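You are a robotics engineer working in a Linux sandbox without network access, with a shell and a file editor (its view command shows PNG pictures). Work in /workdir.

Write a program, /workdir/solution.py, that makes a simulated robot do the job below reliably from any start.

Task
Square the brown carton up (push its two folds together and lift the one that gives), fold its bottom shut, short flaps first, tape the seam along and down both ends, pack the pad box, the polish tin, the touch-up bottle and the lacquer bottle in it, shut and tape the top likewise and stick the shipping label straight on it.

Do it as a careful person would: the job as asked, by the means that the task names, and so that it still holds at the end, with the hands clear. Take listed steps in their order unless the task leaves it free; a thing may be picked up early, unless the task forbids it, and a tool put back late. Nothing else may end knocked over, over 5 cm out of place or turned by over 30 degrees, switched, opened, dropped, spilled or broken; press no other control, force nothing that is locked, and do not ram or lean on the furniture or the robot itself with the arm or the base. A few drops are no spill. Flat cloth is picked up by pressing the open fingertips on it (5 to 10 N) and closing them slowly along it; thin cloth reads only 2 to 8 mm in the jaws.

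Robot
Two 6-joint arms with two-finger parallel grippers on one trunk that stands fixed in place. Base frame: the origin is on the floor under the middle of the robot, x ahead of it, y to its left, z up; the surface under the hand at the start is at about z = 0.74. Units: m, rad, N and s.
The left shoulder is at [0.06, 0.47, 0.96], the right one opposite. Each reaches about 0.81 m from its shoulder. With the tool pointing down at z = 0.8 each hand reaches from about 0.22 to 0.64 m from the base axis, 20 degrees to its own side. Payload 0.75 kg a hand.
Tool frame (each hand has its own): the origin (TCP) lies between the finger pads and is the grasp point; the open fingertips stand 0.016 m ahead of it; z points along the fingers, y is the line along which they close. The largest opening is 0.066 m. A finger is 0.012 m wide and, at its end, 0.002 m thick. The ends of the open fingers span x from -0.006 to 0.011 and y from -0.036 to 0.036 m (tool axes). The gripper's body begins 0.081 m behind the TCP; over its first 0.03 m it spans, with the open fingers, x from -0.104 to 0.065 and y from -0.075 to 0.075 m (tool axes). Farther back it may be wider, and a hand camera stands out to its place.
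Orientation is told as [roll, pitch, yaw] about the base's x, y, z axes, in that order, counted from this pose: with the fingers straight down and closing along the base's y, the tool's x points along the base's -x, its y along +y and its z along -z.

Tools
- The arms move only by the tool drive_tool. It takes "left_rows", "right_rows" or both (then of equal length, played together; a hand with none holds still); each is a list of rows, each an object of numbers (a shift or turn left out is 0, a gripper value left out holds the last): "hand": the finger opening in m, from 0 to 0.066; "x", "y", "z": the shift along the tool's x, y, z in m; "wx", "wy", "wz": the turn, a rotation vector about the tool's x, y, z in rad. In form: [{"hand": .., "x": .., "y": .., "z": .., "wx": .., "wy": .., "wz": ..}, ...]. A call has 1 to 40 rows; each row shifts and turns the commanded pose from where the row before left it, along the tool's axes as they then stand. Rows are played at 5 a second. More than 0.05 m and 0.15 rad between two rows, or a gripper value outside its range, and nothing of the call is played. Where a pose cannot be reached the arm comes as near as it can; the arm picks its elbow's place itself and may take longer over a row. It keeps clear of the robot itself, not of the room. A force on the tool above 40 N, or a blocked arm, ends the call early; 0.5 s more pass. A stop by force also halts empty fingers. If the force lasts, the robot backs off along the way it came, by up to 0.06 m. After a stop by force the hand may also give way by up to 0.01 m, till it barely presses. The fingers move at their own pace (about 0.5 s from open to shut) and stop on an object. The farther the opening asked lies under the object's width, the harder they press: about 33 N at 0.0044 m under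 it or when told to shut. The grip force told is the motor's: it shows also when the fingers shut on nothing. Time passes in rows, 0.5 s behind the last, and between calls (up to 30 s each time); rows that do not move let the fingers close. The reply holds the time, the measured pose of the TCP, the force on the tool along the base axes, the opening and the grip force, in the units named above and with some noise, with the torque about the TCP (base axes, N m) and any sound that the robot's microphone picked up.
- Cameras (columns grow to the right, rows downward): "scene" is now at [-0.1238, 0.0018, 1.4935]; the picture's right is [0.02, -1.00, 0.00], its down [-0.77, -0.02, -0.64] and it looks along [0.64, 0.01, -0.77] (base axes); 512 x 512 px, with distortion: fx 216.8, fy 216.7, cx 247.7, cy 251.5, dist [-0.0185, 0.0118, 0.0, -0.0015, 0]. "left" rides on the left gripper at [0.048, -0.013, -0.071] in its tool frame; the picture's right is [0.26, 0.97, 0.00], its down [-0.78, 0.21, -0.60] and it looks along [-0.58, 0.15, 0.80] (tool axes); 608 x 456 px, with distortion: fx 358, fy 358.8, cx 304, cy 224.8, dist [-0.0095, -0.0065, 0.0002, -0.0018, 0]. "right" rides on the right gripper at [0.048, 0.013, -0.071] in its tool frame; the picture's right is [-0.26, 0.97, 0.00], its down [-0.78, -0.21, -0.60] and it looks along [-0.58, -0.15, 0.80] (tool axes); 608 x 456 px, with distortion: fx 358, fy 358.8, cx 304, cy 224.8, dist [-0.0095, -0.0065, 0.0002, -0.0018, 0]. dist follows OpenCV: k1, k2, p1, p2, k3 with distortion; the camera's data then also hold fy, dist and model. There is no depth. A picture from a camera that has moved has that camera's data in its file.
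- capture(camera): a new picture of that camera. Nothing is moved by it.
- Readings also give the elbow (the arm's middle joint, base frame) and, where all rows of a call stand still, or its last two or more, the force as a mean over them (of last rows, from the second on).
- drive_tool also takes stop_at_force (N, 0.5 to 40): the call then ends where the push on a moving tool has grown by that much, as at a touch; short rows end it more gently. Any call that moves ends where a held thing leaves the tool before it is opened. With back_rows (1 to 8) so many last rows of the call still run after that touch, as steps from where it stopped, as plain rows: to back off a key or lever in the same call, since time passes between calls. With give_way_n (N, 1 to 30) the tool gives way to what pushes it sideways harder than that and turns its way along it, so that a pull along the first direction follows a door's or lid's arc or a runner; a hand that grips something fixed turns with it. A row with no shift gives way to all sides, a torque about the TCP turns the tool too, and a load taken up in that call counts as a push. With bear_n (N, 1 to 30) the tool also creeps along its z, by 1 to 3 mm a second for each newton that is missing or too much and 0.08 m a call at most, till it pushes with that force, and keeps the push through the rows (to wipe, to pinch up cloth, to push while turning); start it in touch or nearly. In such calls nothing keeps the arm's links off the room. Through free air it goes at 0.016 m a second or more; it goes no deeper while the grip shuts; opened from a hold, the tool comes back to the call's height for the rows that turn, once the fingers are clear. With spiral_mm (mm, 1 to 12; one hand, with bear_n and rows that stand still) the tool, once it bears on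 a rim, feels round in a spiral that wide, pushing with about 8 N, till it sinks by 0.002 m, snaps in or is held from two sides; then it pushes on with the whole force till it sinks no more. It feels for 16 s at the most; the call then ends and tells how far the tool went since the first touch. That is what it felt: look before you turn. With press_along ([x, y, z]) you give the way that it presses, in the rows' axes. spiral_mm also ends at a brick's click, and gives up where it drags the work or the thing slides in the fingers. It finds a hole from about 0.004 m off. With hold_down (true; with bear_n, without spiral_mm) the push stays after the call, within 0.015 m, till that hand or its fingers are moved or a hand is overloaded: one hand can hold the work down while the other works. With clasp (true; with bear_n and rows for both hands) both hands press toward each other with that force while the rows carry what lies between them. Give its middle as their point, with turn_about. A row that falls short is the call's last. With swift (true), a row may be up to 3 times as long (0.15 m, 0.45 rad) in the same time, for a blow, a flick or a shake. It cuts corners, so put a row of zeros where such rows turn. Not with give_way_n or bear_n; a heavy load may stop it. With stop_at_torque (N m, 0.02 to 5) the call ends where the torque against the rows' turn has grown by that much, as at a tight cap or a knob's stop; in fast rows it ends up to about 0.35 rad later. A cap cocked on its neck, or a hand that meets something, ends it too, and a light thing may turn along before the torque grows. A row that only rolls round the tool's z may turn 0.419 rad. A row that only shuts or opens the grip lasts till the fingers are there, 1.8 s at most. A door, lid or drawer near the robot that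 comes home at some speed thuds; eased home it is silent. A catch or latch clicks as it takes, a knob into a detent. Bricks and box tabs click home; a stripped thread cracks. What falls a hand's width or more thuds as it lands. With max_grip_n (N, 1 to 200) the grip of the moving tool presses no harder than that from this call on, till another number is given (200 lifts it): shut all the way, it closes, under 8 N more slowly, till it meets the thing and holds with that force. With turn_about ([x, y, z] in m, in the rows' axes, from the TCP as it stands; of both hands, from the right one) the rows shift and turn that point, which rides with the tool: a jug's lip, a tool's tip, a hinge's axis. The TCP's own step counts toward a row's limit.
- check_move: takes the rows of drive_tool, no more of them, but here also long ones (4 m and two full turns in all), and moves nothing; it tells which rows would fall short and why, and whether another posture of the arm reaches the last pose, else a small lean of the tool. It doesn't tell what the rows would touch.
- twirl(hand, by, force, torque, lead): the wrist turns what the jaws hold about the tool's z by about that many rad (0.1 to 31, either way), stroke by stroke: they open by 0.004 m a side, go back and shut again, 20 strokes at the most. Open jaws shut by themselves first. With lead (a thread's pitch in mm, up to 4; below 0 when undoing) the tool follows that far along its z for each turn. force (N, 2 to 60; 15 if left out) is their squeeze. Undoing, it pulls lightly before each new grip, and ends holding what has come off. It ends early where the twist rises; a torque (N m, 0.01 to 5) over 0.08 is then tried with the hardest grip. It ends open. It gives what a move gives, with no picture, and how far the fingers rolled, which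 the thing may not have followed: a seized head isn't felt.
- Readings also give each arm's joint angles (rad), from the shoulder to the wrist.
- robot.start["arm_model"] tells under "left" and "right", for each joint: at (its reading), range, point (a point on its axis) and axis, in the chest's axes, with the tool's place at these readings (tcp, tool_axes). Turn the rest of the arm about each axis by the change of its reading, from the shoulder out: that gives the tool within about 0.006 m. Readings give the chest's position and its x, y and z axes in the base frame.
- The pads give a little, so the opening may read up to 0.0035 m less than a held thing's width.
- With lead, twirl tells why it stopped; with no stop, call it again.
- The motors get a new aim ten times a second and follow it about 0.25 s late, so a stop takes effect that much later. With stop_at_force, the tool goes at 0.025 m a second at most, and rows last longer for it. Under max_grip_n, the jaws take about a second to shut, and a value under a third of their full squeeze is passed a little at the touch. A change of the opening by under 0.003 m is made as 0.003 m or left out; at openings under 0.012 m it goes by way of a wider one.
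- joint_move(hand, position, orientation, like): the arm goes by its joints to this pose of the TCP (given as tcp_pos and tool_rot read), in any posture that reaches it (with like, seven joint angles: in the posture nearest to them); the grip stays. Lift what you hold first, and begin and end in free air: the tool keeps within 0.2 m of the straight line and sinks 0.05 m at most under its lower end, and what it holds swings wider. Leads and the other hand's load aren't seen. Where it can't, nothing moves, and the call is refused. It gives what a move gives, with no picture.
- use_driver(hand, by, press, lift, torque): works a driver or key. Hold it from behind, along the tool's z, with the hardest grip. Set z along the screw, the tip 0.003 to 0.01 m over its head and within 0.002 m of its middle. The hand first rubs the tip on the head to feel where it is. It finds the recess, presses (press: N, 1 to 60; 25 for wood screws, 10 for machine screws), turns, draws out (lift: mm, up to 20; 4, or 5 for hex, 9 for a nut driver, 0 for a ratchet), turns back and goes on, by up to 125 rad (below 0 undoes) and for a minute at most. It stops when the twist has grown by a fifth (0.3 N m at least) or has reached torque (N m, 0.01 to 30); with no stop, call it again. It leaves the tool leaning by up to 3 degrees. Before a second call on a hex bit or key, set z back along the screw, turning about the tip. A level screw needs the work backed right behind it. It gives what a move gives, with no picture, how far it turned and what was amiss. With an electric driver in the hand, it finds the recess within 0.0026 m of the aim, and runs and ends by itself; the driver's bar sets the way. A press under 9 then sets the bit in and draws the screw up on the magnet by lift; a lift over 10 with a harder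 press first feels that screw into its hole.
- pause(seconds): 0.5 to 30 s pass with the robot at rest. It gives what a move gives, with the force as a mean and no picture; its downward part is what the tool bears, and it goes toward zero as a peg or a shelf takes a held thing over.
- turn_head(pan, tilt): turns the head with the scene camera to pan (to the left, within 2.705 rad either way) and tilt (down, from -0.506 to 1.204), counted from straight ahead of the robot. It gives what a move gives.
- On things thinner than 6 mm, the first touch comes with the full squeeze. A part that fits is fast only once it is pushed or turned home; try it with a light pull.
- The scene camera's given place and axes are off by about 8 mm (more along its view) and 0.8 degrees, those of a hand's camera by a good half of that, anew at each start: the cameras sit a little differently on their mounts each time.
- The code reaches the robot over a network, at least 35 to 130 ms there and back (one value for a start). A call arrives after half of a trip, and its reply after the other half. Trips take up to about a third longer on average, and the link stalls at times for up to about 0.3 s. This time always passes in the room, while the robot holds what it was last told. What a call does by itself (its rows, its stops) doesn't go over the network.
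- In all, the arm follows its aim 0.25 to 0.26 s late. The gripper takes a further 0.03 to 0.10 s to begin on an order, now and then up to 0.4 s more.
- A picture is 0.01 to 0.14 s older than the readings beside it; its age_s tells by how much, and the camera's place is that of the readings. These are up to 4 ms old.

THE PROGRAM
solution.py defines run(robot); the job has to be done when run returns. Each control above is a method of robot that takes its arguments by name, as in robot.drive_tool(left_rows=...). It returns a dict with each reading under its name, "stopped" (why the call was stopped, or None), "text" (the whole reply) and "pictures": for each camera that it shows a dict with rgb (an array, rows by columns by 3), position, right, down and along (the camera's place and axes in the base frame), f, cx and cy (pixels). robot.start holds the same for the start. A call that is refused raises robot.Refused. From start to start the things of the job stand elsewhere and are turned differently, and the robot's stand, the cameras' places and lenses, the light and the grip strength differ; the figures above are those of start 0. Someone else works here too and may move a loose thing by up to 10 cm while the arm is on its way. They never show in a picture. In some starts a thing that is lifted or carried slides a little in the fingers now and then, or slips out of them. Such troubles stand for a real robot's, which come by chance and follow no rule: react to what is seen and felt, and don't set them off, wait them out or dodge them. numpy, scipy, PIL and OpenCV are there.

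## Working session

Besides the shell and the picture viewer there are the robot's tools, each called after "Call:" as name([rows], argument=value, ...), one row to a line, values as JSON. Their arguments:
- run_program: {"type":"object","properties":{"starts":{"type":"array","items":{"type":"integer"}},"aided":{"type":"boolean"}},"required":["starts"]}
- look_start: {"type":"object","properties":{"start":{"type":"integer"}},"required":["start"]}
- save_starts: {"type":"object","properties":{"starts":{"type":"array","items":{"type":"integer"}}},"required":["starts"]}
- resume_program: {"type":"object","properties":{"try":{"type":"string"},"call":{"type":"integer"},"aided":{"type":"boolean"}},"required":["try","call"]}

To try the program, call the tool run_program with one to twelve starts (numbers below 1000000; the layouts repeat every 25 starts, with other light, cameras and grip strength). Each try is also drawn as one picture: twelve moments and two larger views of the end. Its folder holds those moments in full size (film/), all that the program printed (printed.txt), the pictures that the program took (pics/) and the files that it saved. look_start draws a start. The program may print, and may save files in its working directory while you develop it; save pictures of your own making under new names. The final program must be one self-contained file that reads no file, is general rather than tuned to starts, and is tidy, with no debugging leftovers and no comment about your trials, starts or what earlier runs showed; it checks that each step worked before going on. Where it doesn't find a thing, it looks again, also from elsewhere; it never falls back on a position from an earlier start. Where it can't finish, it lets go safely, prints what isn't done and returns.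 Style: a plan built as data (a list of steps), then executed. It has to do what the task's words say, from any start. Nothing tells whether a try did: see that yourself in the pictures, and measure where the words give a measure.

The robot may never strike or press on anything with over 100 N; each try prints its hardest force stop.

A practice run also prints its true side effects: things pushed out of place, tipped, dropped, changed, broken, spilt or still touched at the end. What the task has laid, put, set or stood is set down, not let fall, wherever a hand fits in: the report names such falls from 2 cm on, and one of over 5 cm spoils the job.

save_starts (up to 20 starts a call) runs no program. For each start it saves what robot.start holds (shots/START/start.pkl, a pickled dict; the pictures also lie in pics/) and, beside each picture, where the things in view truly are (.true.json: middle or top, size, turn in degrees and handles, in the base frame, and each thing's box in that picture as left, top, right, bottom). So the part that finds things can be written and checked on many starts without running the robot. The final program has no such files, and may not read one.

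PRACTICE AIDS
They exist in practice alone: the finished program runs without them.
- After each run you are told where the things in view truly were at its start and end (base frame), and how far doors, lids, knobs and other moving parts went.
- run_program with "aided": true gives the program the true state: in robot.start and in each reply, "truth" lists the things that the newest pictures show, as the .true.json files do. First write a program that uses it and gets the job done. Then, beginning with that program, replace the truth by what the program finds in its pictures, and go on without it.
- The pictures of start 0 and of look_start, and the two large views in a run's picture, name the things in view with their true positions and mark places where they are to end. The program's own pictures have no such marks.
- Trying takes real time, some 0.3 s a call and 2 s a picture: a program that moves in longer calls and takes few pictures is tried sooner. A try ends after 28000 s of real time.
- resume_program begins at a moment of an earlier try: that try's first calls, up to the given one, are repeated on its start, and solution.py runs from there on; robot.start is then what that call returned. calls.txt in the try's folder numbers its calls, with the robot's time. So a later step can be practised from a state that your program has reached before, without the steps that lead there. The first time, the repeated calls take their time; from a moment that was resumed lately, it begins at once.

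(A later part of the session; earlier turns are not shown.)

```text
truly, at the start (base frame, m): pad box middle [0.485, -0.175, 0.754], turned -108.0 degrees; brown carton inside top [0.318, 0.145, 0.813], turned -90.0 degrees; polish tin middle [0.621, -0.092, 0.753], turned -137.0 degrees; touch-up bottle middle [0.55, -0.187, 0.777], turned -20.0 degrees; lacquer bottle middle [0.66, 0.127, 0.777], turned 110.0 degrees; shipping label middle [0.576, 0.24, 0.815], turned -90.0 degrees; red tape gun middle [0.406, 0.384, 0.769], turned 2.0 degrees; label feeder middle [0.614, 0.24, 0.777], turned -90.0 degrees; brown carton back wall middle [0.363, 0.005, 0.751], turned to 178.0 degrees (shut 90.0, open 0.0); brown carton left top flap middle [0.445, 0.175, 0.748], turned to 0.0 degrees (shut 90.0, open 0.0); brown carton back bottom flap middle [0.277, 0.005, 0.751], turned to 0.0 degrees (shut 90.0, open 0.0); brown carton left wall middle [0.363, 0.175, 0.748], turned to 2.0 degrees (shut 90.0, open 0.0); brown carton back top flap middle [0.449, 0.005, 0.751], turned to 0.0 degrees (shut 90.0, open 0.0); brown carton front top flap middle [0.449, 0.145, 0.742], turned to 0.0 degrees (shut 90.0, open 0.0); brown carton left bottom flap middle [0.28, 0.175, 0.748], turned to 0.0 degrees (shut 90.0, open 0.0); brown carton front bottom flap middle [0.277, 0.145, 0.742], turned to 0.0 degrees (shut 90.0, open 0.0)
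truly, at the end (base frame, m): brown carton middle [0.439, -0.073, 0.792], turned -92.0 degrees; shipping label middle [0.389, -0.076, 0.845], turned 178.0 degrees; red tape gun middle [0.407, 0.38, 0.769], turned 1.0 degrees; brown carton right top flap middle [0.364, -0.139, 0.839], turned to 90.5 degrees (shut 90.0, open 0.0); brown carton right wall middle [0.364, -0.175, 0.792], turned to 88.5 degrees (shut 90.0, open 0.0); brown carton back top flap middle [0.331, -0.074, 0.843], turned to 90.3 degrees (shut 90.0, open 0.0); brown carton front top flap middle [0.403, -0.072, 0.843], turned to 90.4 degrees (shut 90.0, open 0.0); brown carton back wall middle [0.295, -0.073, 0.792], turned to 91.5 degrees (shut 90.0, open 0.0)
truly, parts that move: brown carton back wall turns from 90 (shut) to 0 (open) degrees: 178 at the start, 45 to 178 on the way, 91.5 at the end; brown carton left top flap turns from 90 (shut) to 0 (open) degrees: 0 at the start, 0 to 148.6 on the way, 90.9 at the end; brown carton back bottom flap turns from 90 (shut) to 0 (open) degrees: 0 at the start, -55.7 to 90.4 on the way, 90 at the end; brown carton left wall turns from 90 (shut) to 0 (open) degrees: 2 at the start, 2 to 135 on the way, 88.5 at the end; brown carton back top flap turns from 90 (shut) to 0 (open) degrees: 0 at the start, -91.4 to 90.4 on the way, 90.3 at the end; brown carton front top flap turns from 90 (shut) to 0 (open) degrees: 0 at the start, -82.6 to 90.4 on the way, 90.4 at the end; brown carton left bottom flap turns from 90 (shut) to 0 (open) degrees: 0 at the start, 0 to 148.4 on the way, 89.7 at the end; brown carton front bottom flap turns from 90 (shut) to 0 (open) degrees: 0 at the start, -49.8 to 90.3 on the way, 90 at the end
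Trying to set the goods aside: the pad box is not where it was.
Trying to set the goods aside: stopped in row 8 (right hand): the held thing left the tool; the commanded pose is now the measured one.
Trying to set the goods aside: stopped in row 6 (left hand): the held thing left the tool; the commanded pose is now the measured one.
Trying to set the goods aside: the lacquer bottle is not where it was.
done

start 62: the program ran to its end; ended at 1779 s after 943 calls; force stops 0; side effects: none; picture: runs/089_start62/film.png
truly, at the start (base frame, m): brown carton middle [0.331, 0.038, 0.742], turned -86.0 degrees; pad box middle [0.559, -0.085, 0.754], turned 87.0 degrees; brown carton inside top [0.286, 0.036, 0.813], turned -86.0 degrees; polish tin middle [0.44, -0.283, 0.753], turned 48.0 degrees; touch-up bottle middle [0.603, -0.197, 0.777], turned -90.0 degrees; lacquer bottle middle [0.538, -0.289, 0.777], turned -31.0 degrees; shipping label middle [0.618, 0.186, 0.815], turned -90.0 degrees; brown carton back wall middle [0.34, -0.101, 0.751], turned to 178.0 degrees (shut 90.0, open 0.0); brown carton back bottom flap middle [0.253, -0.107, 0.751], turned to 0.0 degrees (shut 90.0, open 0.0); brown carton left bottom flap middle [0.247, 0.063, 0.748], turned to 0.0 degrees (shut 90.0, open 0.0); brown carton left wall middle [0.329, 0.068, 0.748], turned to 2.0 degrees (shut 90.0, open 0.0); brown carton front bottom flap middle [0.245, 0.033, 0.742], turned to 0.0 degrees (shut 90.0, open 0.0); brown carton back top flap middle [0.426, -0.096, 0.751], turned to 0.0 degrees (shut 90.0, open 0.0); brown carton left top flap middle [0.411, 0.074, 0.748], turned to 0.0 degrees (shut 90.0, open 0.0); brown carton front top flap middle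 [0.417, 0.044, 0.742], turned to 0.0 degrees (shut 90.0, open 0.0); red tape gun middle [0.424, 0.304, 0.769], turned 4.0 degrees
truly, at the end (base frame, m): brown carton middle [0.437, -0.073, 0.792], turned -91.0 degrees; shipping label middle [0.385, -0.073, 0.845], turned 179.0 degrees; red tape gun middle [0.43, 0.302, 0.769], turned 3.0 degrees; brown carton right top flap middle [0.363, -0.139, 0.839], turned to 90.1 degrees (shut 90.0, open 0.0); brown carton right wall middle [0.363, -0.175, 0.792], turned to 88.6 degrees (shut 90.0, open 0.0); brown carton back top flap middle [0.329, -0.074, 0.843], turned to 90.1 degrees (shut 90.0, open 0.0); brown carton front top flap middle [0.401, -0.072, 0.843], turned to 90.3 degrees (shut 90.0, open 0.0); brown carton back wall middle [0.293, -0.073, 0.792], turned to 91.4 degrees (shut 90.0, open 0.0)
truly, parts that move: brown carton back wall turns from 90 (shut) to 0 (open) degrees: 178 at the start, 45.5 to 178 on the way, 91.4 at the end; brown carton back bottom flap turns from 90 (shut) to 0 (open) degrees: 0 at the start, -47.7 to 90.4 on the way, 90 at the end; brown carton left bottom flap turns from 90 (shut) to 0 (open) degrees: 0 at the start, 0 to 148.6 on the way, 89.7 at the end; brown carton left wall turns from 90 (shut) to 0 (open) degrees: 2 at the start, 2 to 134.5 on the way, 88.6 at the end; brown carton front bottom flap turns from 90 (shut) to 0 (open) degrees: 0 at the start, -49.8 to 90.4 on the way, 90 at the end; brown carton back top flap turns from 90 (shut) to 0 (open) degrees: 0 at the start, -85.8 to 90.3 on the way, 90.1 at the end; brown carton left top flap turns from 90 (shut) to 0 (open) degrees: 0 at the start, 0 to 148.9 on the way, 90.1 at the end; brown carton front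 top flap turns from 90 (shut) to 0 (open) degrees: 0 at the start, -76 to 90.4 on the way, 90.3 at the end
Trying to set the goods aside: stopped in row 4 (right hand): the held thing left the tool; the commanded pose is now the measured one.
Trying to square the carton up: the fold does not give.
Trying to square the carton up: the fold does not give.
done

start 63: the program ran to its end; ended at 1719 s after 890 calls; force stops 0; side effects: none; picture: runs/089_start63/film.png
truly, at the start (base frame, m): pad box middle [0.365, -0.251, 0.754], turned 100.0 degrees; brown carton inside top [0.337, 0.227, 0.813], turned -93.0 degrees; polish tin middle [0.429, -0.125, 0.753], turned -12.0 degrees; touch-up bottle middle [0.549, 0.131, 0.777], turned -47.0 degrees; lacquer bottle middle [0.581, -0.073, 0.777], turned 48.0 degrees; shipping label middle [0.569, 0.239, 0.815], turned -88.0 degrees; brown carton left top flap middle [0.466, 0.25, 0.748], turned to 0.0 degrees (shut 90.0, open 0.0); red tape gun middle [0.465, 0.423, 0.769], turned 3.0 degrees; label feeder middle [0.607, 0.241, 0.777], turned -88.0 degrees; brown carton front top flap middle [0.468, 0.22, 0.742], turned to 0.0 degrees (shut 90.0, open 0.0); brown carton left wall middle [0.383, 0.254, 0.748], turned to 2.0 degrees (shut 90.0, open 0.0); brown carton left bottom flap middle [0.301, 0.258, 0.748], turned to 0.0 degrees (shut 90.0, open 0.0); brown carton right wall middle [0.374, 0.054, 0.744], turned to 2.0 degrees (shut 90.0, open 0.0); brown carton back wall middle [0.375, 0.085, 0.751], turned to 178.0 degrees (shut 90.0, open 0.0); brown carton front bottom flap middle [0.296, 0.229, 0.742], turned to 0.0 degrees (shut 90.0, open 0.0); brown carton back bottom flap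 middle [0.289, 0.089, 0.751], turned to 0.0 degrees (shut 90.0, open 0.0)
truly, at the end (base frame, m): brown carton middle [0.437, -0.068, 0.792], turned -92.0 degrees; shipping label middle [0.385, -0.064, 0.845], turned 178.0 degrees; red tape gun middle [0.471, 0.423, 0.769], turned 2.0 degrees; brown carton right top flap middle [0.361, -0.134, 0.839], turned to 90.1 degrees (shut 90.0, open 0.0); brown carton right wall middle [0.361, -0.17, 0.792], turned to 87.6 degrees (shut 90.0, open 0.0); brown carton back top flap middle [0.329, -0.069, 0.843], turned to 90.3 degrees (shut 90.0, open 0.0); brown carton front top flap middle [0.401, -0.066, 0.843], turned to 90.3 degrees (shut 90.0, open 0.0); brown carton back wall middle [0.293, -0.068, 0.792], turned to 92.4 degrees (shut 90.0, open 0.0)
truly, parts that move: brown carton left top flap turns from 90 (shut) to 0 (open) degrees: 0 at the start, 0 to 148.5 on the way, 90 at the end; brown carton front top flap turns from 90 (shut) to 0 (open) degrees: 0 at the start, -70.3 to 90.4 on the way, 90.3 at the end; brown carton left wall turns from 90 (shut) to 0 (open) degrees: 2 at the start, 2 to 135 on the way, 87.6 at the end; brown carton left bottom flap turns from 90 (shut) to 0 (open) degrees: 0 at the start, 0 to 149.1 on the way, 89.7 at the end; brown carton right wall turns from 90 (shut) to 0 (open) degrees: 2 at the start, 2 to 135 on the way, 87.6 at the end; brown carton back wall turns from 90 (shut) to 0 (open) degrees: 178 at the start, 45 to 178 on the way, 92.4 at the end; brown carton front bottom flap turns from 90 (shut) to 0 (open) degrees: 0 at the start, -49 to 90.3 on the way, 90 at the end; brown carton back bottom flap turns from 90 (shut) to 0 (open) degrees: 0 at the start,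 -47.3 to 90.4 on the way, 90 at the end
done

start 64: the program ran to its end; ended at 1646 s after 830 calls; force stops 0; side effects: none; picture: runs/089_start64/film.png
truly, at the start (base frame, m): brown carton middle [0.363, 0.095, 0.742], turned -90.0 degrees; pad box middle [0.493, -0.342, 0.754], turned 94.0 degrees; brown carton inside top [0.318, 0.095, 0.813], turned -90.0 degrees; polish tin middle [0.573, -0.108, 0.753], turned 43.0 degrees; touch-up bottle middle [0.609, -0.276, 0.777], turned -2.0 degrees; lacquer bottle middle [0.422, -0.246, 0.777], turned 0.0 degrees; shipping label middle [0.576, 0.19, 0.815], turned -90.0 degrees; brown carton left wall middle [0.363, 0.125, 0.748], turned to 2.0 degrees (shut 90.0, open 0.0); brown carton left bottom flap middle [0.281, 0.125, 0.748], turned to 0.0 degrees (shut 90.0, open 0.0); brown carton front bottom flap middle [0.277, 0.095, 0.742], turned to 0.0 degrees (shut 90.0, open 0.0); brown carton left top flap middle [0.445, 0.125, 0.748], turned to 0.0 degrees (shut 90.0, open 0.0); brown carton front top flap middle [0.449, 0.095, 0.742], turned to 0.0 degrees (shut 90.0, open 0.0); brown carton back wall middle [0.363, -0.045, 0.751], turned to 178.0 degrees (shut 90.0, open 0.0); brown carton back bottom flap middle [0.277, -0.045, 0.751], turned to 0.0 degrees (shut 90.0, open 0.0); brown carton back top flap middle [0.449, -0.045, 0.751], turned to 0.0 degrees (shut 90.0, open 0.0); brown carton right wall middle [0.363, -0.075, 0.744], turned to 2.0 degrees (shut 90.0, open 0.0)
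truly, at the end (base frame, m): brown carton middle [0.445, -0.074, 0.792], turned -91.0 degrees; shipping label middle [0.396, -0.074, 0.845], turned 180.0 degrees; red tape gun middle [0.405, 0.332, 0.769], turned 2.0 degrees; brown carton right top flap middle [0.372, -0.139, 0.839], turned to 90.5 degrees (shut 90.0, open 0.0); brown carton right wall middle [0.371, -0.175, 0.792], turned to 89.1 degrees (shut 90.0, open 0.0); brown carton back top flap middle [0.337, -0.073, 0.843], turned to 90.3 degrees (shut 90.0, open 0.0); brown carton front top flap middle [0.41, -0.073, 0.843], turned to 90.3 degrees (shut 90.0, open 0.0); brown carton back wall middle [0.302, -0.073, 0.792], turned to 90.9 degrees (shut 90.0, open 0.0)
truly, parts that move: brown carton left wall turns from 90 (shut) to 0 (open) degrees: 2 at the start, 2 to 135 on the way, 89.1 at the end; brown carton left bottom flap turns from 90 (shut) to 0 (open) degrees: 0 at the start, 0 to 148.9 on the way, 89.7 at the end; brown carton front bottom flap turns from 90 (shut) to 0 (open) degrees: 0 at the start, -49.7 to 90.3 on the way, 90 at the end; brown carton left top flap turns from 90 (shut) to 0 (open) degrees: 0 at the start, 0 to 148.8 on the way, 90.3 at the end; brown carton front top flap turns from 90 (shut) to 0 (open) degrees: 0 at the start, -76.9 to 90.4 on the way, 90.3 at the end; brown carton back wall turns from 90 (shut) to 0 (open) degrees: 178 at the start, 45 to 178 on the way, 90.9 at the end; brown carton back bottom flap turns from 90 (shut) to 0 (open) degrees: 0 at the start, -47.7 to 90.4 on the way, 90 at the end; brown carton back top flap turns from 90 (shut) to 0 (open) degrees: 0 at the start, -85.2 to 90.4 on the way, 90.3 at the end
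done

start 65: the program ran to its end; ended at 1732 s after 894 calls; force stops 0; side effects: none; picture: runs/089_start65/film.png
truly, at the start (base frame, m): brown carton middle [0.413, 0.123, 0.742], turned -91.0 degrees; pad box middle [0.618, -0.121, 0.754], turned -173.0 degrees; brown carton inside top [0.368, 0.123, 0.813], turned -91.0 degrees; polish tin middle [0.655, -0.19, 0.753], turned 7.0 degrees; touch-up bottle middle [0.573, 0.024, 0.777], turned -15.0 degrees; lacquer bottle middle [0.484, -0.183, 0.777], turned 155.0 degrees; shipping label middle [0.626, 0.24, 0.815], turned -90.0 degrees; brown carton back bottom flap middle [0.325, -0.016, 0.751], turned to 0.0 degrees (shut 90.0, open 0.0); brown carton back wall middle [0.411, -0.017, 0.751], turned to 178.0 degrees (shut 90.0, open 0.0); brown carton back top flap middle [0.497, -0.018, 0.751], turned to 0.0 degrees (shut 90.0, open 0.0); brown carton left bottom flap middle [0.331, 0.154, 0.748], turned to 0.0 degrees (shut 90.0, open 0.0); brown carton front bottom flap middle [0.326, 0.124, 0.742], turned to 0.0 degrees (shut 90.0, open 0.0); brown carton left wall middle [0.413, 0.153, 0.748], turned to 2.0 degrees (shut 90.0, open 0.0); brown carton front top flap middle [0.499, 0.122, 0.742], turned to 0.0 degrees (shut 90.0, open 0.0); brown carton left top flap middle [0.496, 0.152, 0.748], turned to 0.0 degrees (shut 90.0, open 0.0)
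truly, at the end (base frame, m): brown carton middle [0.44, -0.066, 0.792], turned -92.0 degrees; shipping label middle [0.392, -0.067, 0.845], turned 178.0 degrees; red tape gun middle [0.459, 0.382, 0.769], turned 1.0 degrees; brown carton right top flap middle [0.365, -0.133, 0.839], turned to 90.0 degrees (shut 90.0, open 0.0); brown carton right wall middle [0.365, -0.169, 0.792], turned to 87.7 degrees (shut 90.0, open 0.0); brown carton back top flap middle [0.332, -0.068, 0.843], turned to 90.3 degrees (shut 90.0, open 0.0); brown carton front top flap middle [0.404, -0.065, 0.843], turned to 90.3 degrees (shut 90.0, open 0.0); brown carton back wall middle [0.296, -0.067, 0.792], turned to 92.3 degrees (shut 90.0, open 0.0)
truly, parts that move: brown carton back bottom flap turns from 90 (shut) to 0 (open) degrees: 0 at the start, -48.1 to 90.4 on the way, 90 at the end; brown carton back wall turns from 90 (shut) to 0 (open) degrees: 178 at the start, 45 to 178 on the way, 92.3 at the end; brown carton back top flap turns from 90 (shut) to 0 (open) degrees: 0 at the start, -82.8 to 90.3 on the way, 90.3 at the end; brown carton left bottom flap turns from 90 (shut) to 0 (open) degrees: 0 at the start, 0 to 148.9 on the way, 89.7 at the end; brown carton front bottom flap turns from 90 (shut) to 0 (open) degrees: 0 at the start, -46.9 to 90.3 on the way, 90 at the end; brown carton left wall turns from 90 (shut) to 0 (open) degrees: 2 at the start, 2 to 135 on the way, 87.7 at the end; brown carton front top flap turns from 90 (shut) to 0 (open) degrees: 0 at the start, -78.4 to 90.4 on the way, 90.3 at the end; brown carton left top flap turns from 90 (shut) to 0 (open) degrees: 0 at the start, 0 to 148.3 on the way, 90 at the end
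Trying to pack the polish tin: the fingers missed the polish tin.
done

start 68: the program ran to its end; ended at 1696 s after 878 calls; force stops 0; side effects: none; picture: runs/089_start68/film.png
truly, at the start (base frame, m): brown carton middle [0.302, 0.035, 0.742], turned -77.0 degrees; pad box middle [0.356, -0.309, 0.754], turned -85.0 degrees; brown carton inside top [0.258, 0.024, 0.813], turned -77.0 degrees; polish tin middle [0.537, -0.149, 0.753], turned 80.0 degrees; touch-up bottle middle [0.459, -0.228, 0.777], turned 57.0 degrees; lacquer bottle middle [0.53, -0.315, 0.777], turned 167.0 degrees; shipping label middle [0.514, 0.107, 0.815], turned -50.0 degrees; brown carton left top flap middle [0.375, 0.083, 0.748], turned to 0.0 degrees (shut 90.0, open 0.0); brown carton left wall middle [0.295, 0.064, 0.748], turned to 2.0 degrees (shut 90.0, open 0.0); brown carton front top flap middle [0.386, 0.054, 0.742], turned to 0.0 degrees (shut 90.0, open 0.0); brown carton left bottom flap middle [0.214, 0.045, 0.748], turned to 0.0 degrees (shut 90.0, open 0.0); brown carton back wall middle [0.333, -0.102, 0.751], turned to 178.0 degrees (shut 90.0, open 0.0); brown carton back top flap middle [0.417, -0.082, 0.751], turned to 0.0 degrees (shut 90.0, open 0.0); brown carton back bottom flap middle [0.249, -0.121, 0.751], turned to 0.0 degrees (shut 90.0, open 0.0); label feeder middle [0.543, 0.131, 0.777], turned -50.0 degrees; red tape gun middle [0.456, 0.33, 0.769], turned 7.0 degrees
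truly, at the end (base frame, m): brown carton middle [0.431, -0.141, 0.792], turned -89.0 degrees; shipping label middle [0.377, -0.143, 0.845], turned 175.0 degrees; brown carton right top flap middle [0.36, -0.208, 0.839], turned to 90.7 degrees (shut 90.0, open 0.0); brown carton right wall middle [0.361, -0.244, 0.792], turned to 90.0 degrees (shut 90.0, open 0.0); brown carton back top flap middle [0.323, -0.142, 0.843], turned to 90.4 degrees (shut 90.0, open 0.0); red tape gun middle [0.465, 0.331, 0.769], turned 7.0 degrees; brown carton front top flap middle [0.395, -0.141, 0.843], turned to 90.4 degrees (shut 90.0, open 0.0); brown carton back wall middle [0.287, -0.143, 0.792], turned to 90.0 degrees (shut 90.0, open 0.0); brown carton left top flap middle [0.358, -0.076, 0.839], turned to 90.7 degrees (shut 90.0, open 0.0)
truly, parts that move: brown carton left top flap turns from 90 (shut) to 0 (open) degrees: 0 at the start, 0 to 148.9 on the way, 90.7 at the end; brown carton left wall turns from 90 (shut) to 0 (open) degrees: 2 at the start, 2 to 135 on the way, 90 at the end; brown carton front top flap turns from 90 (shut) to 0 (open) degrees: 0 at the start, -80.8 to 90.4 on the way, 90.4 at the end; brown carton left bottom flap turns from 90 (shut) to 0 (open) degrees: 0 at the start, 0 to 149.2 on the way, 89.7 at the end; brown carton back wall turns from 90 (shut) to 0 (open) degrees: 178 at the start, 45 to 178 on the way, 90 at the end; brown carton back top flap turns from 90 (shut) to 0 (open) degrees: 0 at the start, -81.3 to 90.4 on the way, 90.4 at the end; brown carton back bottom flap turns from 90 (shut) to 0 (open) degrees: 0 at the start, -56.6 to 90.4 on the way, 90 at the end; brown carton front bottom flap turns from 90 (shut)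 to 0 (open) degrees: 0 at the start, -48.5 to 90.4 on the way, 90 at the end
Trying to pack the lacquer bottle: stopped in row 6 (right hand): the held thing left the tool; the commanded pose is now the measured one.
done

start 69: the program ran to its end; ended at 1693 s after 879 calls; force stops 0; side effects: none; picture: runs/089_start69/film.png
truly, at the start (base frame, m): brown carton middle [0.412, 0.171, 0.742], turned -104.0 degrees; pad box middle [0.531, -0.108, 0.754], turned 66.0 degrees; brown carton inside top [0.369, 0.182, 0.813], turned -104.0 degrees; polish tin middle [0.602, -0.242, 0.753], turned 9.0 degrees; touch-up bottle middle [0.604, 0.163, 0.777], turned 23.0 degrees; lacquer bottle middle [0.601, -0.127, 0.777], turned -151.0 degrees; shipping label middle [0.644, 0.273, 0.815], turned -83.0 degrees; brown carton right wall middle [0.372, 0.006, 0.744], turned to 2.0 degrees (shut 90.0, open 0.0); brown carton back wall middle [0.379, 0.035, 0.751], turned to 178.0 degrees (shut 90.0, open 0.0); brown carton right top flap middle [0.452, -0.014, 0.744], turned to -0.0 degrees (shut 90.0, open 0.0); brown carton back bottom flap middle [0.295, 0.056, 0.751], turned to 0.0 degrees (shut 90.0, open 0.0); brown carton back top flap middle [0.463, 0.015, 0.751], turned to 0.0 degrees (shut 90.0, open 0.0); brown carton left bottom flap middle [0.34, 0.22, 0.748], turned to 0.0 degrees (shut 90.0, open 0.0); brown carton front bottom flap middle [0.329, 0.192, 0.742], turned to 0.0 degrees (shut 90.0, open 0.0); brown carton front top flap middle [0.496, 0.15, 0.742], turned to 0.0 degrees (shut 90.0, open 0.0); brown carton left wall middle [0.42, 0.2, 0.748], turned to 2.0 degrees (shut 90.0, open 0.0)
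truly, at the end (base frame, m): brown carton middle [0.437, -0.064, 0.792], turned -90.0 degrees; shipping label middle [0.384, -0.063, 0.845], turned -179.0 degrees; red tape gun middle [0.45, 0.408, 0.769], turned 3.0 degrees; brown carton right top flap middle [0.364, -0.132, 0.839], turned to 90.3 degrees (shut 90.0, open 0.0); brown carton right wall middle [0.365, -0.168, 0.792], turned to 88.6 degrees (shut 90.0, open 0.0); brown carton back top flap middle [0.329, -0.068, 0.843], turned to 90.2 degrees (shut 90.0, open 0.0); brown carton front top flap middle [0.401, -0.064, 0.843], turned to 90.3 degrees (shut 90.0, open 0.0); brown carton back wall middle [0.293, -0.068, 0.792], turned to 91.4 degrees (shut 90.0, open 0.0)
truly, parts that move: brown carton right wall turns from 90 (shut) to 0 (open) degrees: 2 at the start, 2 to 135 on the way, 88.6 at the end; brown carton back wall turns from 90 (shut) to 0 (open) degrees: 178 at the start, 45 to 178 on the way, 91.4 at the end; brown carton right top flap turns from 90 (shut) to 0 (open) degrees: -0 at the start, -0 to 148.9 on the way, 90.3 at the end; brown carton back bottom flap turns from 90 (shut) to 0 (open) degrees: 0 at the start, -53.6 to 90.4 on the way, 90 at the end; brown carton back top flap turns from 90 (shut) to 0 (open) degrees: 0 at the start, -86 to 90.3 on the way, 90.2 at the end; brown carton left bottom flap turns from 90 (shut) to 0 (open) degrees: 0 at the start, 0 to 148.8 on the way, 89.7 at the end; brown carton front bottom flap turns from 90 (shut) to 0 (open) degrees: 0 at the start, -47.8 to 90.3 on the way, 90 at the end; brown carton front top flap turns from 90 (shut) to 0 (open) degrees: 0 at the start, -77.8 to 90.4 on the way, 90.3 at the end
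done

start 71: the program ran to its end; ended at 1840 s after 922 calls; force stops 0; side effects: none; picture: runs/089_start71/film.png
truly, at the start (base frame, m): pad box middle [0.331, -0.162, 0.754], turned 88.0 degrees; brown carton inside top [0.286, 0.135, 0.813], turned -61.0 degrees; polish tin middle [0.447, -0.301, 0.753], turned 80.0 degrees; touch-up bottle middle [0.513, -0.298, 0.777], turned 173.0 degrees; lacquer bottle middle [0.594, 0.05, 0.777], turned 121.0 degrees; shipping label middle [0.571, 0.223, 0.815], turned -82.0 degrees; brown carton left wall middle [0.31, 0.183, 0.748], turned to 2.0 degrees (shut 90.0, open 0.0); brown carton left bottom flap middle [0.238, 0.144, 0.748], turned to 0.0 degrees (shut 90.0, open 0.0); brown carton left top flap middle [0.383, 0.223, 0.748], turned to 0.0 degrees (shut 90.0, open 0.0); brown carton front bottom flap middle [0.249, 0.115, 0.742], turned to 0.0 degrees (shut 90.0, open 0.0); brown carton front top flap middle [0.4, 0.199, 0.742], turned to 0.0 degrees (shut 90.0, open 0.0); brown carton back wall middle [0.392, 0.034, 0.751], turned to 178.0 degrees (shut 90.0, open 0.0); brown carton back bottom flap middle [0.317, -0.007, 0.751], turned to 0.0 degrees (shut 90.0, open 0.0); brown carton back top flap middle [0.468, 0.076, 0.751], turned to 0.0 degrees (shut 90.0, open 0.0); red tape gun middle [0.412, 0.388, 0.769], turned 5.0 degrees; label feeder middle [0.609, 0.228, 0.777], turned -82.0 degrees
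truly, at the end (base frame, m): brown carton middle [0.44, -0.069, 0.792], turned -91.0 degrees; shipping label middle [0.39, -0.07, 0.845], turned 179.0 degrees; red tape gun middle [0.416, 0.385, 0.769], turned 4.0 degrees; brown carton right top flap middle [0.365, -0.136, 0.839], turned to 90.0 degrees (shut 90.0, open 0.0); brown carton right wall middle [0.365, -0.172, 0.792], turned to 88.1 degrees (shut 90.0, open 0.0); brown carton back top flap middle [0.332, -0.071, 0.843], turned to 90.3 degrees (shut 90.0, open 0.0); brown carton front top flap middle [0.404, -0.068, 0.843], turned to 90.3 degrees (shut 90.0, open 0.0); brown carton back wall middle [0.296, -0.07, 0.792], turned to 91.9 degrees (shut 90.0, open 0.0)
truly, parts that move: brown carton left wall turns from 90 (shut) to 0 (open) degrees: 2 at the start, 2 to 135 on the way, 88.1 at the end; brown carton left bottom flap turns from 90 (shut) to 0 (open) degrees: 0 at the start, 0 to 149.5 on the way, 89.7 at the end; brown carton left top flap turns from 90 (shut) to 0 (open) degrees: 0 at the start, 0 to 148.7 on the way, 90 at the end; brown carton front bottom flap turns from 90 (shut) to 0 (open) degrees: 0 at the start, -47.2 to 90.4 on the way, 90 at the end; brown carton front top flap turns from 90 (shut) to 0 (open) degrees: 0 at the start, -83.9 to 90.4 on the way, 90.3 at the end; brown carton back wall turns from 90 (shut) to 0 (open) degrees: 178 at the start, 45 to 178 on the way, 91.9 at the end; brown carton back bottom flap turns from 90 (shut) to 0 (open) degrees: 0 at the start, -54.1 to 90.4 on the way, 90 at the end; brown carton back top flap turns from 90 (shut) to 0 (open) degrees: 0 at the start, -84 to 90.3 on the way, 90.3 at the end
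Trying to pack the pad box: stopped in row 8 (right hand): the held thing left the tool; the commanded pose is now the measured one.
Trying to tape the top: stopped in row 14 (left hand): the held thing left the tool; the commanded pose is now the measured one.
done

start 72: the program ran to its end; ended at 1654 s after 851 calls; force stops 0; side effects: none; picture: runs/089_start72/film.png
truly, at the start (base frame, m): brown carton middle [0.363, 0.045, 0.742], turned -90.0 degrees; pad box middle [0.514, -0.321, 0.754], turned 171.0 degrees; brown carton inside top [0.318, 0.045, 0.813], turned -90.0 degrees; polish tin middle [0.651, -0.152, 0.753], turned -68.0 degrees; touch-up bottle middle [0.423, -0.222, 0.777], turned -90.0 degrees; lacquer bottle middle [0.536, -0.017, 0.777], turned 153.0 degrees; shipping label middle [0.576, 0.14, 0.815], turned -90.0 degrees; brown carton left wall middle [0.363, 0.075, 0.748], turned to 2.0 degrees (shut 90.0, open 0.0); brown carton left bottom flap middle [0.281, 0.075, 0.748], turned to 0.0 degrees (shut 90.0, open 0.0); brown carton front bottom flap middle [0.277, 0.045, 0.742], turned to 0.0 degrees (shut 90.0, open 0.0); brown carton left top flap middle [0.445, 0.075, 0.748], turned to 0.0 degrees (shut 90.0, open 0.0); brown carton front top flap middle [0.449, 0.045, 0.742], turned to 0.0 degrees (shut 90.0, open 0.0); red tape gun middle [0.407, 0.284, 0.769], turned 2.0 degrees; brown carton back wall middle [0.363, -0.095, 0.751], turned to 178.0 degrees (shut 90.0, open 0.0); brown carton back bottom flap middle [0.277, -0.095, 0.751], turned to 0.0 degrees (shut 90.0, open 0.0); brown carton back top flap middle [0.449, -0.095, 0.751], turned to 0.0 degrees (shut 90.0, open 0.0)
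truly, at the end (base frame, m): brown carton middle [0.438, -0.118, 0.792], turned -91.0 degrees; shipping label middle [0.387, -0.121, 0.845], turned 179.0 degrees; brown carton right top flap middle [0.363, -0.185, 0.839], turned to 90.2 degrees (shut 90.0, open 0.0); red tape gun middle [0.41, 0.284, 0.769], turned 2.0 degrees; brown carton right wall middle [0.364, -0.221, 0.792], turned to 87.9 degrees (shut 90.0, open 0.0); brown carton back top flap middle [0.33, -0.121, 0.843], turned to 90.3 degrees (shut 90.0, open 0.0); brown carton front top flap middle [0.402, -0.117, 0.843], turned to 90.3 degrees (shut 90.0, open 0.0); brown carton back wall middle [0.294, -0.12, 0.792], turned to 92.1 degrees (shut 90.0, open 0.0); brown carton left top flap middle [0.368, -0.053, 0.839], turned to 90.0 degrees (shut 90.0, open 0.0)
truly, parts that move: brown carton left wall turns from 90 (shut) to 0 (open) degrees: 2 at the start, 2 to 134.9 on the way, 87.9 at the end; brown carton left bottom flap turns from 90 (shut) to 0 (open) degrees: 0 at the start, 0 to 148.2 on the way, 89.7 at the end; brown carton front bottom flap turns from 90 (shut) to 0 (open) degrees: 0 at the start, -46.3 to 90.3 on the way, 90 at the end; brown carton left top flap turns from 90 (shut) to 0 (open) degrees: 0 at the start, 0 to 148.1 on the way, 90 at the end; brown carton front top flap turns from 90 (shut) to 0 (open) degrees: 0 at the start, -80.2 to 90.4 on the way, 90.3 at the end; brown carton back wall turns from 90 (shut) to 0 (open) degrees: 178 at the start, 45.1 to 178 on the way, 92.1 at the end; brown carton back bottom flap turns from 90 (shut) to 0 (open) degrees: 0 at the start, -51.5 to 90.4 on the way, 90 at the end; brown carton back top flap turns from 90 (shut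) to 0 (open) degrees: 0 at the start, -82.5 to 90.3 on the way, 90.3 at the end
done
```

```bash
cd /workdir && awk '/^## stick/{p=1} p' runs/089_start68/log.txt | cut -c1-200 | sed 's/ft=.*mid/mid/' | head -40; echo; for s in 56 61 55 58 62 63 64 65 69 71 72; do grep "measure_label" runs/089_start$s/log.txt | cut -c1-120; done;  for s in 51 57 60 67 53 52 59 66 54 74; do grep "measure_label" runs/087_start$s/log.txt | cut -c1-120; done
```

```text
## stick the label on #816 c214 t=1565
   fit #821 c217 confirm_carton sup 0.82 seen 543 [0.    0.001 0.043]
   #823 c217 slide_box 0.37,-0.145,0.842,90,0.03,0.05 fb=90 mid(359 -142 792) c(431 -141 792) y-89 t90 | miss (0 -2 2) (0 0 1) op (55 55) 
   fit #828 c220 attempt sup 0.88 seen 556 [ 0.     0.001  0.941 90.032 96.749 86.728 83.156 86.887]
   LOOK #828 c220 (365 -145 842) y90.9 [90 97 87 83 87] | true mid(359 -142 792) c(431 -141 792) y-89 t90
   meas #835 c222 inspect<locate label sup 0.84 seen 177 (521 104 815) y39 err (7 -3 1) y-0.3 tilt 0
   #837 c222 peel_label -0.03,0,25,0.03 mid(359 -142 792) c(431 -141 792) y-89 t90 | miss (-1 -2 0) (1 0 2) op (30 66) 
   #841 c222 peel_label 0,0,25,0.03 mid(359 -142 792) c(431 -141 792) y-89 t90 | miss (1 0 2) (2 0 3) op (30 66) 
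   MOVED #841-842 shipping_label [0.514, 0.107, 0.815] -50.0 -> [0.515, 0.108, 0.822] -50.0 tilt 1 grip<peel_label<stick_label
   #844 c222 peel_label 0,0.13,25,0 mid(359 -142 792) c(431 -141 792) y-89 t90 | miss (0 3 2) (2 0 3) op (0 66) 
   fit #849 c223 confirm_carton sup 0.82 seen 188 [ 0.002  0.003 -0.023]
   fit #853 c225 measure_label sup 0.72 seen 105 [-0.003  0.001  0.736 23.127]
   #854 c225 lay_label 0.018,0.06,35,0 mid(359 -142 792) c(431 -141 792) y-89 t90 | miss (0 -2 7) (-1 -1 1) op (0 66) 
   #858 c225 lay_label 0.001,0.008,35,0 mid(359 -142 792) c(431 -141 792) y-89 t90 | miss (0 -1 4) (-1 -1 2) op (0 66) 
   #860 c225 lay_label 0.035,0,8 mid(360 -142 792) c(431 -141 792) y-89 t90 | miss (0 0 4) (0 2 2) op (0 40) 
   #862 c225 lay_label -0.06,0.05,35,0.008 mid(359 -142 792) c(431 -141 792) y-89 t90 | miss (-2 0 1) (0 1 0) op (8 40) 
   #866 c225 lay_label -0.04,0.05,0 mid(360 -142 792) c(431 -141 792) y-89 t90 | miss (-1 1 -1) (-2 0 1) op (8 40) 
   fit #872 c228 attempt sup 0.91 seen 548 [  0.     -0.     -0.085  90.124 107.628 100.599  82.995  74.068]
   LOOK #872 c228 (365 -145 842) y90.9 [ 90 108 101  83  74] | true mid(360 -142 792) c(431 -141 792) y-89 t90
   meas #877 c231 is_labelled<action label sup 1.00 seen 155 (383 -147 845) y-94 err (6 -4 1) y0.6 tilt 0
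## put the tape gun back #877 c231 t=1692
## take the hands away #877 c231 t=1692
## end #878 c231 t=1696

   fit #851 c225 measure_label sup 0.89 seen 105 [-0.002  0.     0.064 26.113]
   fit #837 c227 measure_label sup 0.85 seen 109 [ 0.001 -0.001 -0.401 24.063]
   fit #1076 c274 measure_label sup 0.90 seen 103 [-0.    -0.001 -0.125 25.877]
   fit #928 c238 measure_label sup 0.84 seen 103 [ 0.002 -0.004  0.205 21.615]
   fit #918 c241 measure_label sup 0.90 seen 105 [-0.    -0.001 -0.076 27.28 ]
   fit #867 c227 measure_label sup 0.87 seen 101 [ 0.003 -0.002 -0.191 27.01 ]
   fit #806 c218 measure_label sup 0.90 seen 102 [ 0.     0.    -0.266 26.3  ]
   fit #871 c235 measure_label sup 0.89 seen 111 [ 0.003 -0.002  0.161 26.054]
   fit #855 c221 measure_label sup 0.92 seen 106 [ 0.004 -0.001  0.174 27.025]
   fit #897 c233 measure_label sup 0.92 seen 108 [ 0.001 -0.002  0.066 26.735]
   fit #827 c223 measure_label sup 0.85 seen 103 [-0.     0.002 -0.459 25.247]
   fit #835 c221 measure_label sup 0.87 seen 102 [ 0.002 -0.    -0.022 26.02 ]
   fit #855 c221 measure_label sup 0.98 seen 102 [-0.001  0.001 -0.294 28.652]
   fit #852 c222 measure_label sup 0.88 seen 108 [ 0.001 -0.005  0.353 23.669]
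   fit #872 c222 measure_label sup 0.86 seen 104 [-0.    -0.    -0.082 25.782]
   fit #968 c241 measure_label sup 0.85 seen 108 [ 0.001  0.     0.07  25.713]
   fit #814 c217 measure_label sup 0.88 seen 99 [-0.002  0.    -0.075 24.925]
   fit #834 c219 measure_label sup 0.86 seen 100 [ 0.001 -0.    -0.021 24.173]
   fit #844 c222 measure_label sup 0.86 seen 108 [ 0.001 -0.001 -0.775 24.869]
   fit #897 c239 measure_label sup 0.85 seen 100 [-0.003  0.002 -0.319 24.024]
   fit #844 c220 measure_label sup 0.92 seen 106 [-0.001 -0.002 -0.19  25.839]
```

```bash
cd /workdir && awk '/^## tape the top/{p=1} /^## stick/{p=0} p' runs/089_start55/log.txt | sed 's/ft=\([0-9]*\).*kt=\([0-9]*\).*mid/f\1 k\2 mid/; s/ c([^)]*) y[-0-9]* t90//; s/| travel.*//' | cut -c1-210 | grep -v "meas #" | head -75
```

```text
## tape the top #742 c197 t=1430
   #757 c200 take_gun wait fb=90 ft=52 kb=90 kt=52 lb=89 lt=89 lw=88 rt=90 | miss (0 1 -1) (-4 0 0) op (22 66) 
   #759 c200 take_gun wait fb=90 ft=52 kb=90 kt=52 lb=89 lt=89 lw=88 rt=90 | miss (-3 2 -5) (-4 -1 0) op (22 66) ROLLER (355 133 -45) pitch 130 roll 48 yaw 28 | mine (352 135 -51)
   fit #763 c201 measure_grasp sup 0.81 seen 146 [ 0.012 -0.057  0.001 -0.     0.002  0.001]
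   #765 c201 roll -0.138,-0.03,92,0,0 fb=90 f52 k52 mid(348 -1 792) | miss (-2 -1 1) (-4 -1 0) op (22 66) ROLLER (-138 -1 -27) pitch 91 roll -1 yaw 0 | mine (-140 0 -29)
   fit #767 c202 confirm_carton sup 0.84 seen 44 [-0.006  0.003 -1.743]
   fit #768 c203 measure_grasp sup 0.82 seen 146 [-0.001 -0.008 -0.004 -0.    -0.001 -0.001]
   #769 c203 roll -0.13,-0.043,92,0,0 fb=90 f52 k52 mid(348 -1 792) | miss (-1 -1 -3) (-4 -1 0) op (22 66) ROLLER (-129 -6 -44) pitch 91 roll -1 yaw 2 | mine (-129 0 -46)
   #774 c203 lay_tape 0.065,0,0,20 fb=90 f90 k89 mid(350 -1 792) | miss (1 0 1) (-6 1 0) op (22 65) ROLLER (-130 -1 -40) pitch 90 roll -1 yaw 2 | mine (-129 0 -42)
   #775 c203 roll -0.118,-0.043,92,0,0 fb=90 f90 k89 mid(351 -1 792) | miss (-1 -1 0) (-6 1 0) op (22 65) ROLLER (-119 -1 -41) pitch 91 roll -1 yaw 2 | mine (-119 1 -43)
   #776 c203 roll -0.115,-0.043,92,5.5,0 fb=90 f90 k90 mid(351 -1 792) | miss (7 4 1) (-6 1 0) op (22 65) ROLLER (-115 1 -42) pitch 89 roll -1 yaw -1 | mine (-107 -1 -42)
   fit #778 c204 measure_grasp sup 0.83 seen 134 [-0.039  0.033  0.019 -0.001 -0.    -0.001]
   > #779 heard: rip | sweep<roll
   #779 c204 roll -0.115,-0.043,92,6.32,0 fb=90 f90 k90 mid(351 -1 792) | miss (10 8 4) (-6 1 0) op (23 66) ROLLER (-115 7 -41) pitch 87 roll 0 yaw 0 | mine (-99 0 -39)
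   > #780 heard: rip | sweep<roll
   #780 c204 roll -0.115,-0.043,92,6.32,0 fb=90 f90 k90 mid(351 -1 792) | miss (12 6 0) (-6 1 0) op (23 66) ROLLER (-116 7 -50) pitch 87 roll 0 yaw 0 | mine (-99 -3 -47)
   #781 c204 roll -0.115,-0.012,92,5.5,1 fb=90 f90 k90 mid(351 -1 792) | miss (13 7 -2) (-6 1 0) op (23 66) ROLLER (-115 10 -16) pitch 87 roll 0 yaw 0 | mine (-96 1 -14)
   fit #783 c205 measure_grasp sup 0.79 seen 160 [-0.041  0.113  0.017 -0.004  0.001  0.002]
   > #784 heard: rip | sweep<roll
   #784 c205 roll -0.115,-0.012,92,6.32,1.15 fb=90 f90 k90 mid(351 -1 792) | miss (17 8 10) (-6 1 0) op (23 66) ROLLER (-111 15 3) pitch 87 roll 4 yaw 1 | mine (-92 -9 4)
   #785 c205 roll -0.115,-0.012,92,6.32,1.15 fb=90 f90 k90 mid(351 -1 792) | miss (14 8 1) (-6 1 0) op (23 66) ROLLER (-116 33 -16) pitch 86 roll 6 yaw 0 | mine (-94 8 -16)
   #786 c205 roll -0.115,-0.004,92,0,1 fb=90 f90 k90 mid(351 -1 792) | miss (2 1 3) (-6 1 0) op (22 66) ROLLER (-117 23 1) pitch 90 roll 5 yaw 2 | mine (-114 -2 -1)
   #787 c205 roll -0.076,0.012,92,0,-14 fb=90 f90 k90 mid(351 -1 792) | miss (2 4 -2) (-6 1 0) op (22 66) ROLLER (-75 25 13) pitch 90 roll 7 yaw 2 | mine (-73 3 10)
   fit #789 c206 measure_grasp sup 0.81 seen 138 [-0.001 -0.091 -0.004  0.     0.    -0.004]
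   #790 c206 roll -0.081,0.012,92,0,-14 fb=90 f90 k90 mid(351 -1 792) | miss (-2 3 -5) (-6 1 0) op (22 66) ROLLER (-84 20 12) pitch 91 roll 4 yaw 1 | mine (-85 6 7)
   #791 c206 roll -0.088,0.012,92,0,-14 fb=90 f90 k90 mid(351 -1 792) | miss (-1 3 -6) (-6 1 0) op (22 66) ROLLER (-85 20 12) pitch 92 roll 6 yaw 1 | mine (-87 -2 6)
   #792 c206 roll -0.066,0.012,87,0,-14 fb=90 f90 k90 mid(351 -1 792) | miss (-4 2 -6) (-6 1 0) op (22 66) ROLLER (-67 24 13) pitch 86 roll 6 yaw 0 | mine (-71 3 6)
   fit #794 c207 measure_grasp sup 0.74 seen 116 [ 0.019 -0.049 -0.013  0.     0.    -0.   ]
   #795 c207 roll -0.066,0.012,87,0,-16.1 fb=90 f90 k90 mid(351 -1 792) | miss (-5 2 -6) (-6 1 0) op (22 66) ROLLER (-66 20 13) pitch 85 roll 7 yaw 2 | mine (-66 0 6)
   #796 c207 roll -0.066,0.012,87,0,-16.1 fb=90 f90 k90 mid(351 -1 792) | miss (-6 2 -7) (-6 1 0) op (22 66) ROLLER (-60 27 13) pitch 87 roll 8 yaw 0 | mine (-66 1 5)
   fit #798 c208 measure_grasp sup 0.67 seen 101 [ 0.021 -0.024 -0.018 -0.001  0.    -0.   ]
   #799 c208 roll -0.066,0.012,87,0,-16.1 fb=90 f90 k90 mid(351 -1 792) | miss (-3 4 -9) (-6 1 0) op (22 66) ROLLER (-59 25 14) pitch 86 roll 10 yaw 0 | mine (-61 -7 3)
   #800 c208 roll -0.066,0.012,87,0,-16.1 fb=90 f90 k90 mid(351 -1 792) | miss (-5 2 -11) (-6 1 0) op (22 66) ROLLER (-68 31 14) pitch 86 roll 12 yaw 1 | mine (-71 -6 2)
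   fit #802 c209 measure_grasp sup 0.60 seen 96 [ 0.005 -0.057 -0.005  0.    -0.    -0.   ]
   #803 c209 roll -0.066,0.012,87,0,-18.2 fb=90 f90 k90 mid(351 -1 792) | miss (-5 3 -9) (-6 1 0) op (22 66) ROLLER (-64 33 13) pitch 86 roll 9 yaw 0 | mine (-65 6 3)
   #804 c209 roll -0.066,0.012,87,0,-18.2 fb=90 f90 k90 mid(351 -1 792) | miss (-5 4 -12) (-6 1 0) op (22 66) ROLLER (-55 40 14) pitch 89 roll 12 yaw 3 | mine (-65 7 0)
   #805 c209 lay_tape -0.03,-0.16,0.05,0 fb=90 f90 k90 mid(351 -1 792) | miss (-4 5 -12) (1 0 1) op (22 66) ROLLER (-55 40 14) pitch 88 roll 11 yaw 2 | mine (-65 8 1)
   #806 c209 roll -0.0408,0.012,78.2,0,-14 fb=90 f90 k90 mid(351 -1 792) | miss (-3 3 -9) (0 0 1) op (22 66) ROLLER (-30 29 13) pitch 79 roll 9 yaw 2 | mine (-36 -1 3)
   fit #808 c210 measure_grasp sup 0.70 seen 57 [ 0.007 -0.101 -0.006  0.003  0.     0.001]
   #809 c210 roll -0.0408,0.012,78.2,0,-16.1 fb=90 f90 k90 mid(351 -1 792) | miss (2 7 -7) (0 0 2) op (22 66) ROLLER (-31 27 13) pitch 79 roll 9 yaw 3 | mine (-31 -3 5)
   #810 c210 roll -0.0408,0.012,78.2,0,-16.1 fb=90 f90 k90 mid(351 -1 792) | miss (-4 4 -11) (-1 0 2) op (22 66) ROLLER (-44 51 15) pitch 79 roll 14 yaw 4 | mine (-49 7 1)
   fit #812 c211 measure_grasp sup 0.65 seen 43 [ 0.003 -0.072 -0.007  0.    -0.001 -0.001]
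   #813 c211 roll -0.0408,0.012,78.2,0,-16.1 fb=90 f90 k90 mid(351 -1 792) | miss (-2 5 -13) (-1 -1 2) op (22 66) ROLLER (-39 41 15) pitch 77 roll 16 yaw 3 | mine (-40 -7 -1)
   #814 c211 roll -0.0408,0.012,78.2,0,-16.1 fb=90 f90 k90 mid(351 -1 792) | miss (-3 5 -16) (0 -1 3) op (22 66) ROLLER (-34 47 15) pitch 79 roll 18 yaw 5 | mine (-39 -6 -4)
   FAIL #814 c211 the roller has slipped off the lid @ tape_seam>lay_tape>press>roll
   LET GO #814 c211 t=1556
   > #821 heard: snap 
   fit #831 c214 attempt sup 0.90 seen 576 [  0.002  -0.002   1.259  91.198 101.287  80.432  84.019  92.37 ]
   LOOK #831 c214 (354 -3 842) y44.5 [ 91 101  80  84  92] | true f90 k90 mid(351 -1 792)
   MOVED #740-842 polish_tin [0.322, -0.025, 0.76] -109.0 -> [0.326, -0.025, 0.76] -107.0 tilt 0 is_taped<action<guarded
   FAIL check #843 c220
   #859 c223 take_gun wait f90 k90 mid(351 -1 792) | miss (-1 0 -1) (1 0 4) op (22 66) 
   #861 c223 take_gun wait f90 k90 mid(351 -1 792) | miss (-3 -1 -4) (1 0 5) op (22 66) ROLLER (354 124 -44) pitch 129 roll 48 yaw 29 | mine (350 127 -50)
   fit #865 c224 measure_grasp sup 0.80 seen 142 [ 0.01  -0.058 -0.001 -0.001  0.002  0.   ]
   #867 c224 roll -0.138,-0.03,92,0,0 f90 k90 mid(351 -1 792) | miss (-2 -2 0) (0 -1 5) op (22 66) ROLLER (-140 -3 -29) pitch 90 roll 0 yaw 0 | mine (-141 0 -30)
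   fit #869 c225 confirm_carton sup 0.91 seen 45 [-0.006  0.003 -0.931]
   fit #870 c226 measure_grasp sup 0.82 seen 145 [ 0.    -0.009 -0.001 -0.    -0.001 -0.001]
   #871 c226 roll -0.13,-0.043,92,0,0 f90 k90 mid(351 -1 792) | miss (1 -2 -3) (0 -1 5) op (22 66) ROLLER (-128 -4 -44) pitch 91 roll 0 yaw 0 | mine (-129 -1 -46)
   MOVED #876-877 pad_box [0.377, 0.029, 0.761] -137.0 -> [0.384, 0.028, 0.761] -130.0 tilt 0 sweep<lay_tape<tape_seam
   #877 c226 lay_tape 0.065,0,0,20 f90 k90 mid(361 -5 792) | miss (0 0 2) (0 -4 0) op (22 66) ROLLER (-131 20 -39) pitch 91 roll -1 yaw 6 | mine (-129 0 -41)
   #878 c226 roll -0.118,-0.043,92,0,0 f90 k90 mid(361 -5 792) | miss (-3 -1 0) (1 -4 0) op (22 66) ROLLER (-123 19 -40) pitch 91 roll -1 yaw 8 | mine (-121 1 -43)
   #879 c226 roll -0.115,-0.043,92,5.5,0 f90 k90 mid(361 -4 792) | miss (5 2 2) (1 -4 0) op (22 66) ROLLER (-120 16 -41) pitch 89 roll -1 yaw 6 | mine (-109 -2 -41)
   fit #881 c227 measure_grasp sup 0.79 seen 131 [-0.034  0.029  0.013 -0.    -0.     0.   ]
   #882 c227 roll -0.115,-0.043,92,6.32,0 f90 k90 mid(361 -4 792) | miss (8 5 3) (1 -4 0) op (22 66) ROLLER (-117 25 -42) pitch 88 roll 0 yaw 5 | mine (-103 1 -41)
   #883 c227 roll -0.115,-0.043,92,6.32,0 f90 k90 mid(361 -4 792) | miss (10 4 0) (1 -3 0) op (23 66) ROLLER (-115 22 -48) pitch 89 roll 0 yaw 5 | mine (-103 -1 -46)
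   fit #885 c228 measure_grasp sup 0.78 seen 157 [-0.031  0.035  0.012 -0.002  0.001  0.001]
   #886 c228 roll -0.115,-0.043,92,6.32,0 f90 k90 mid(361 -4 792) | miss (9 6 1) (1 -3 0) op (22 66) ROLLER (-118 23 -43) pitch 88 roll 2 yaw 6 | mine (-101 -6 -41)
   #887 c228 roll -0.115,-0.043,92,6.32,0 f90 k90 mid(361 -3 792) | miss (10 4 0) (1 -3 0) op (22 66) ROLLER (-117 19 -47) pitch 89 roll 2 yaw 6 | mine (-103 -9 -45)
   fit #889 c229 measure_grasp sup 0.80 seen 159 [-0.028  0.048  0.013 -0.003  0.001 -0.002]
   #890 c229 roll -0.115,-0.043,92,7.15,0 f90 k90 mid(361 -3 792) | miss (16 8 0) (1 -3 0) op (23 66) ROLLER (-118 41 -41) pitch 86 roll 4 yaw 3 | mine (-95 6 -42)
   #891 c229 roll -0.115,-0.043,92,7.15,0 f90 k90 mid(361 -3 792) | miss (12 5 2) (1 -3 0) op (23 66) ROLLER (-118 42 -42) pitch 87 roll 4 yaw 4 | mine (-101 6 -42)
   #892 c229 roll -0.115,-0.012,92,5.5,1 f90 k90 mid(361 -3 792) | miss (11 6 0) (1 -3 0) op (23 66) ROLLER (-117 36 -14) pitch 88 roll 4 yaw 5 | mine (-99 1 -13)
   fit #894 c230 measure_grasp sup 0.86 seen 177 [-0.03   0.036  0.021 -0.002  0.001 -0.001]
   #895 c230 roll -0.115,-0.012,92,6.32,1.15 f90 k90 mid(361 -3 792) | miss (13 7 2) (1 -3 0) op (23 66) ROLLER (-118 40 -5) pitch 87 roll 5 yaw 3 | mine (-99 -2 -7)
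   #896 c230 roll -0.115,-0.012,92,6.32,1.15 f90 k90 mid(361 -3 792) | miss (14 7 2) (1 -3 0) op (23 66) ROLLER (-116 42 -6) pitch 87 roll 6 yaw 4 | mine (-96 0 -8)
```

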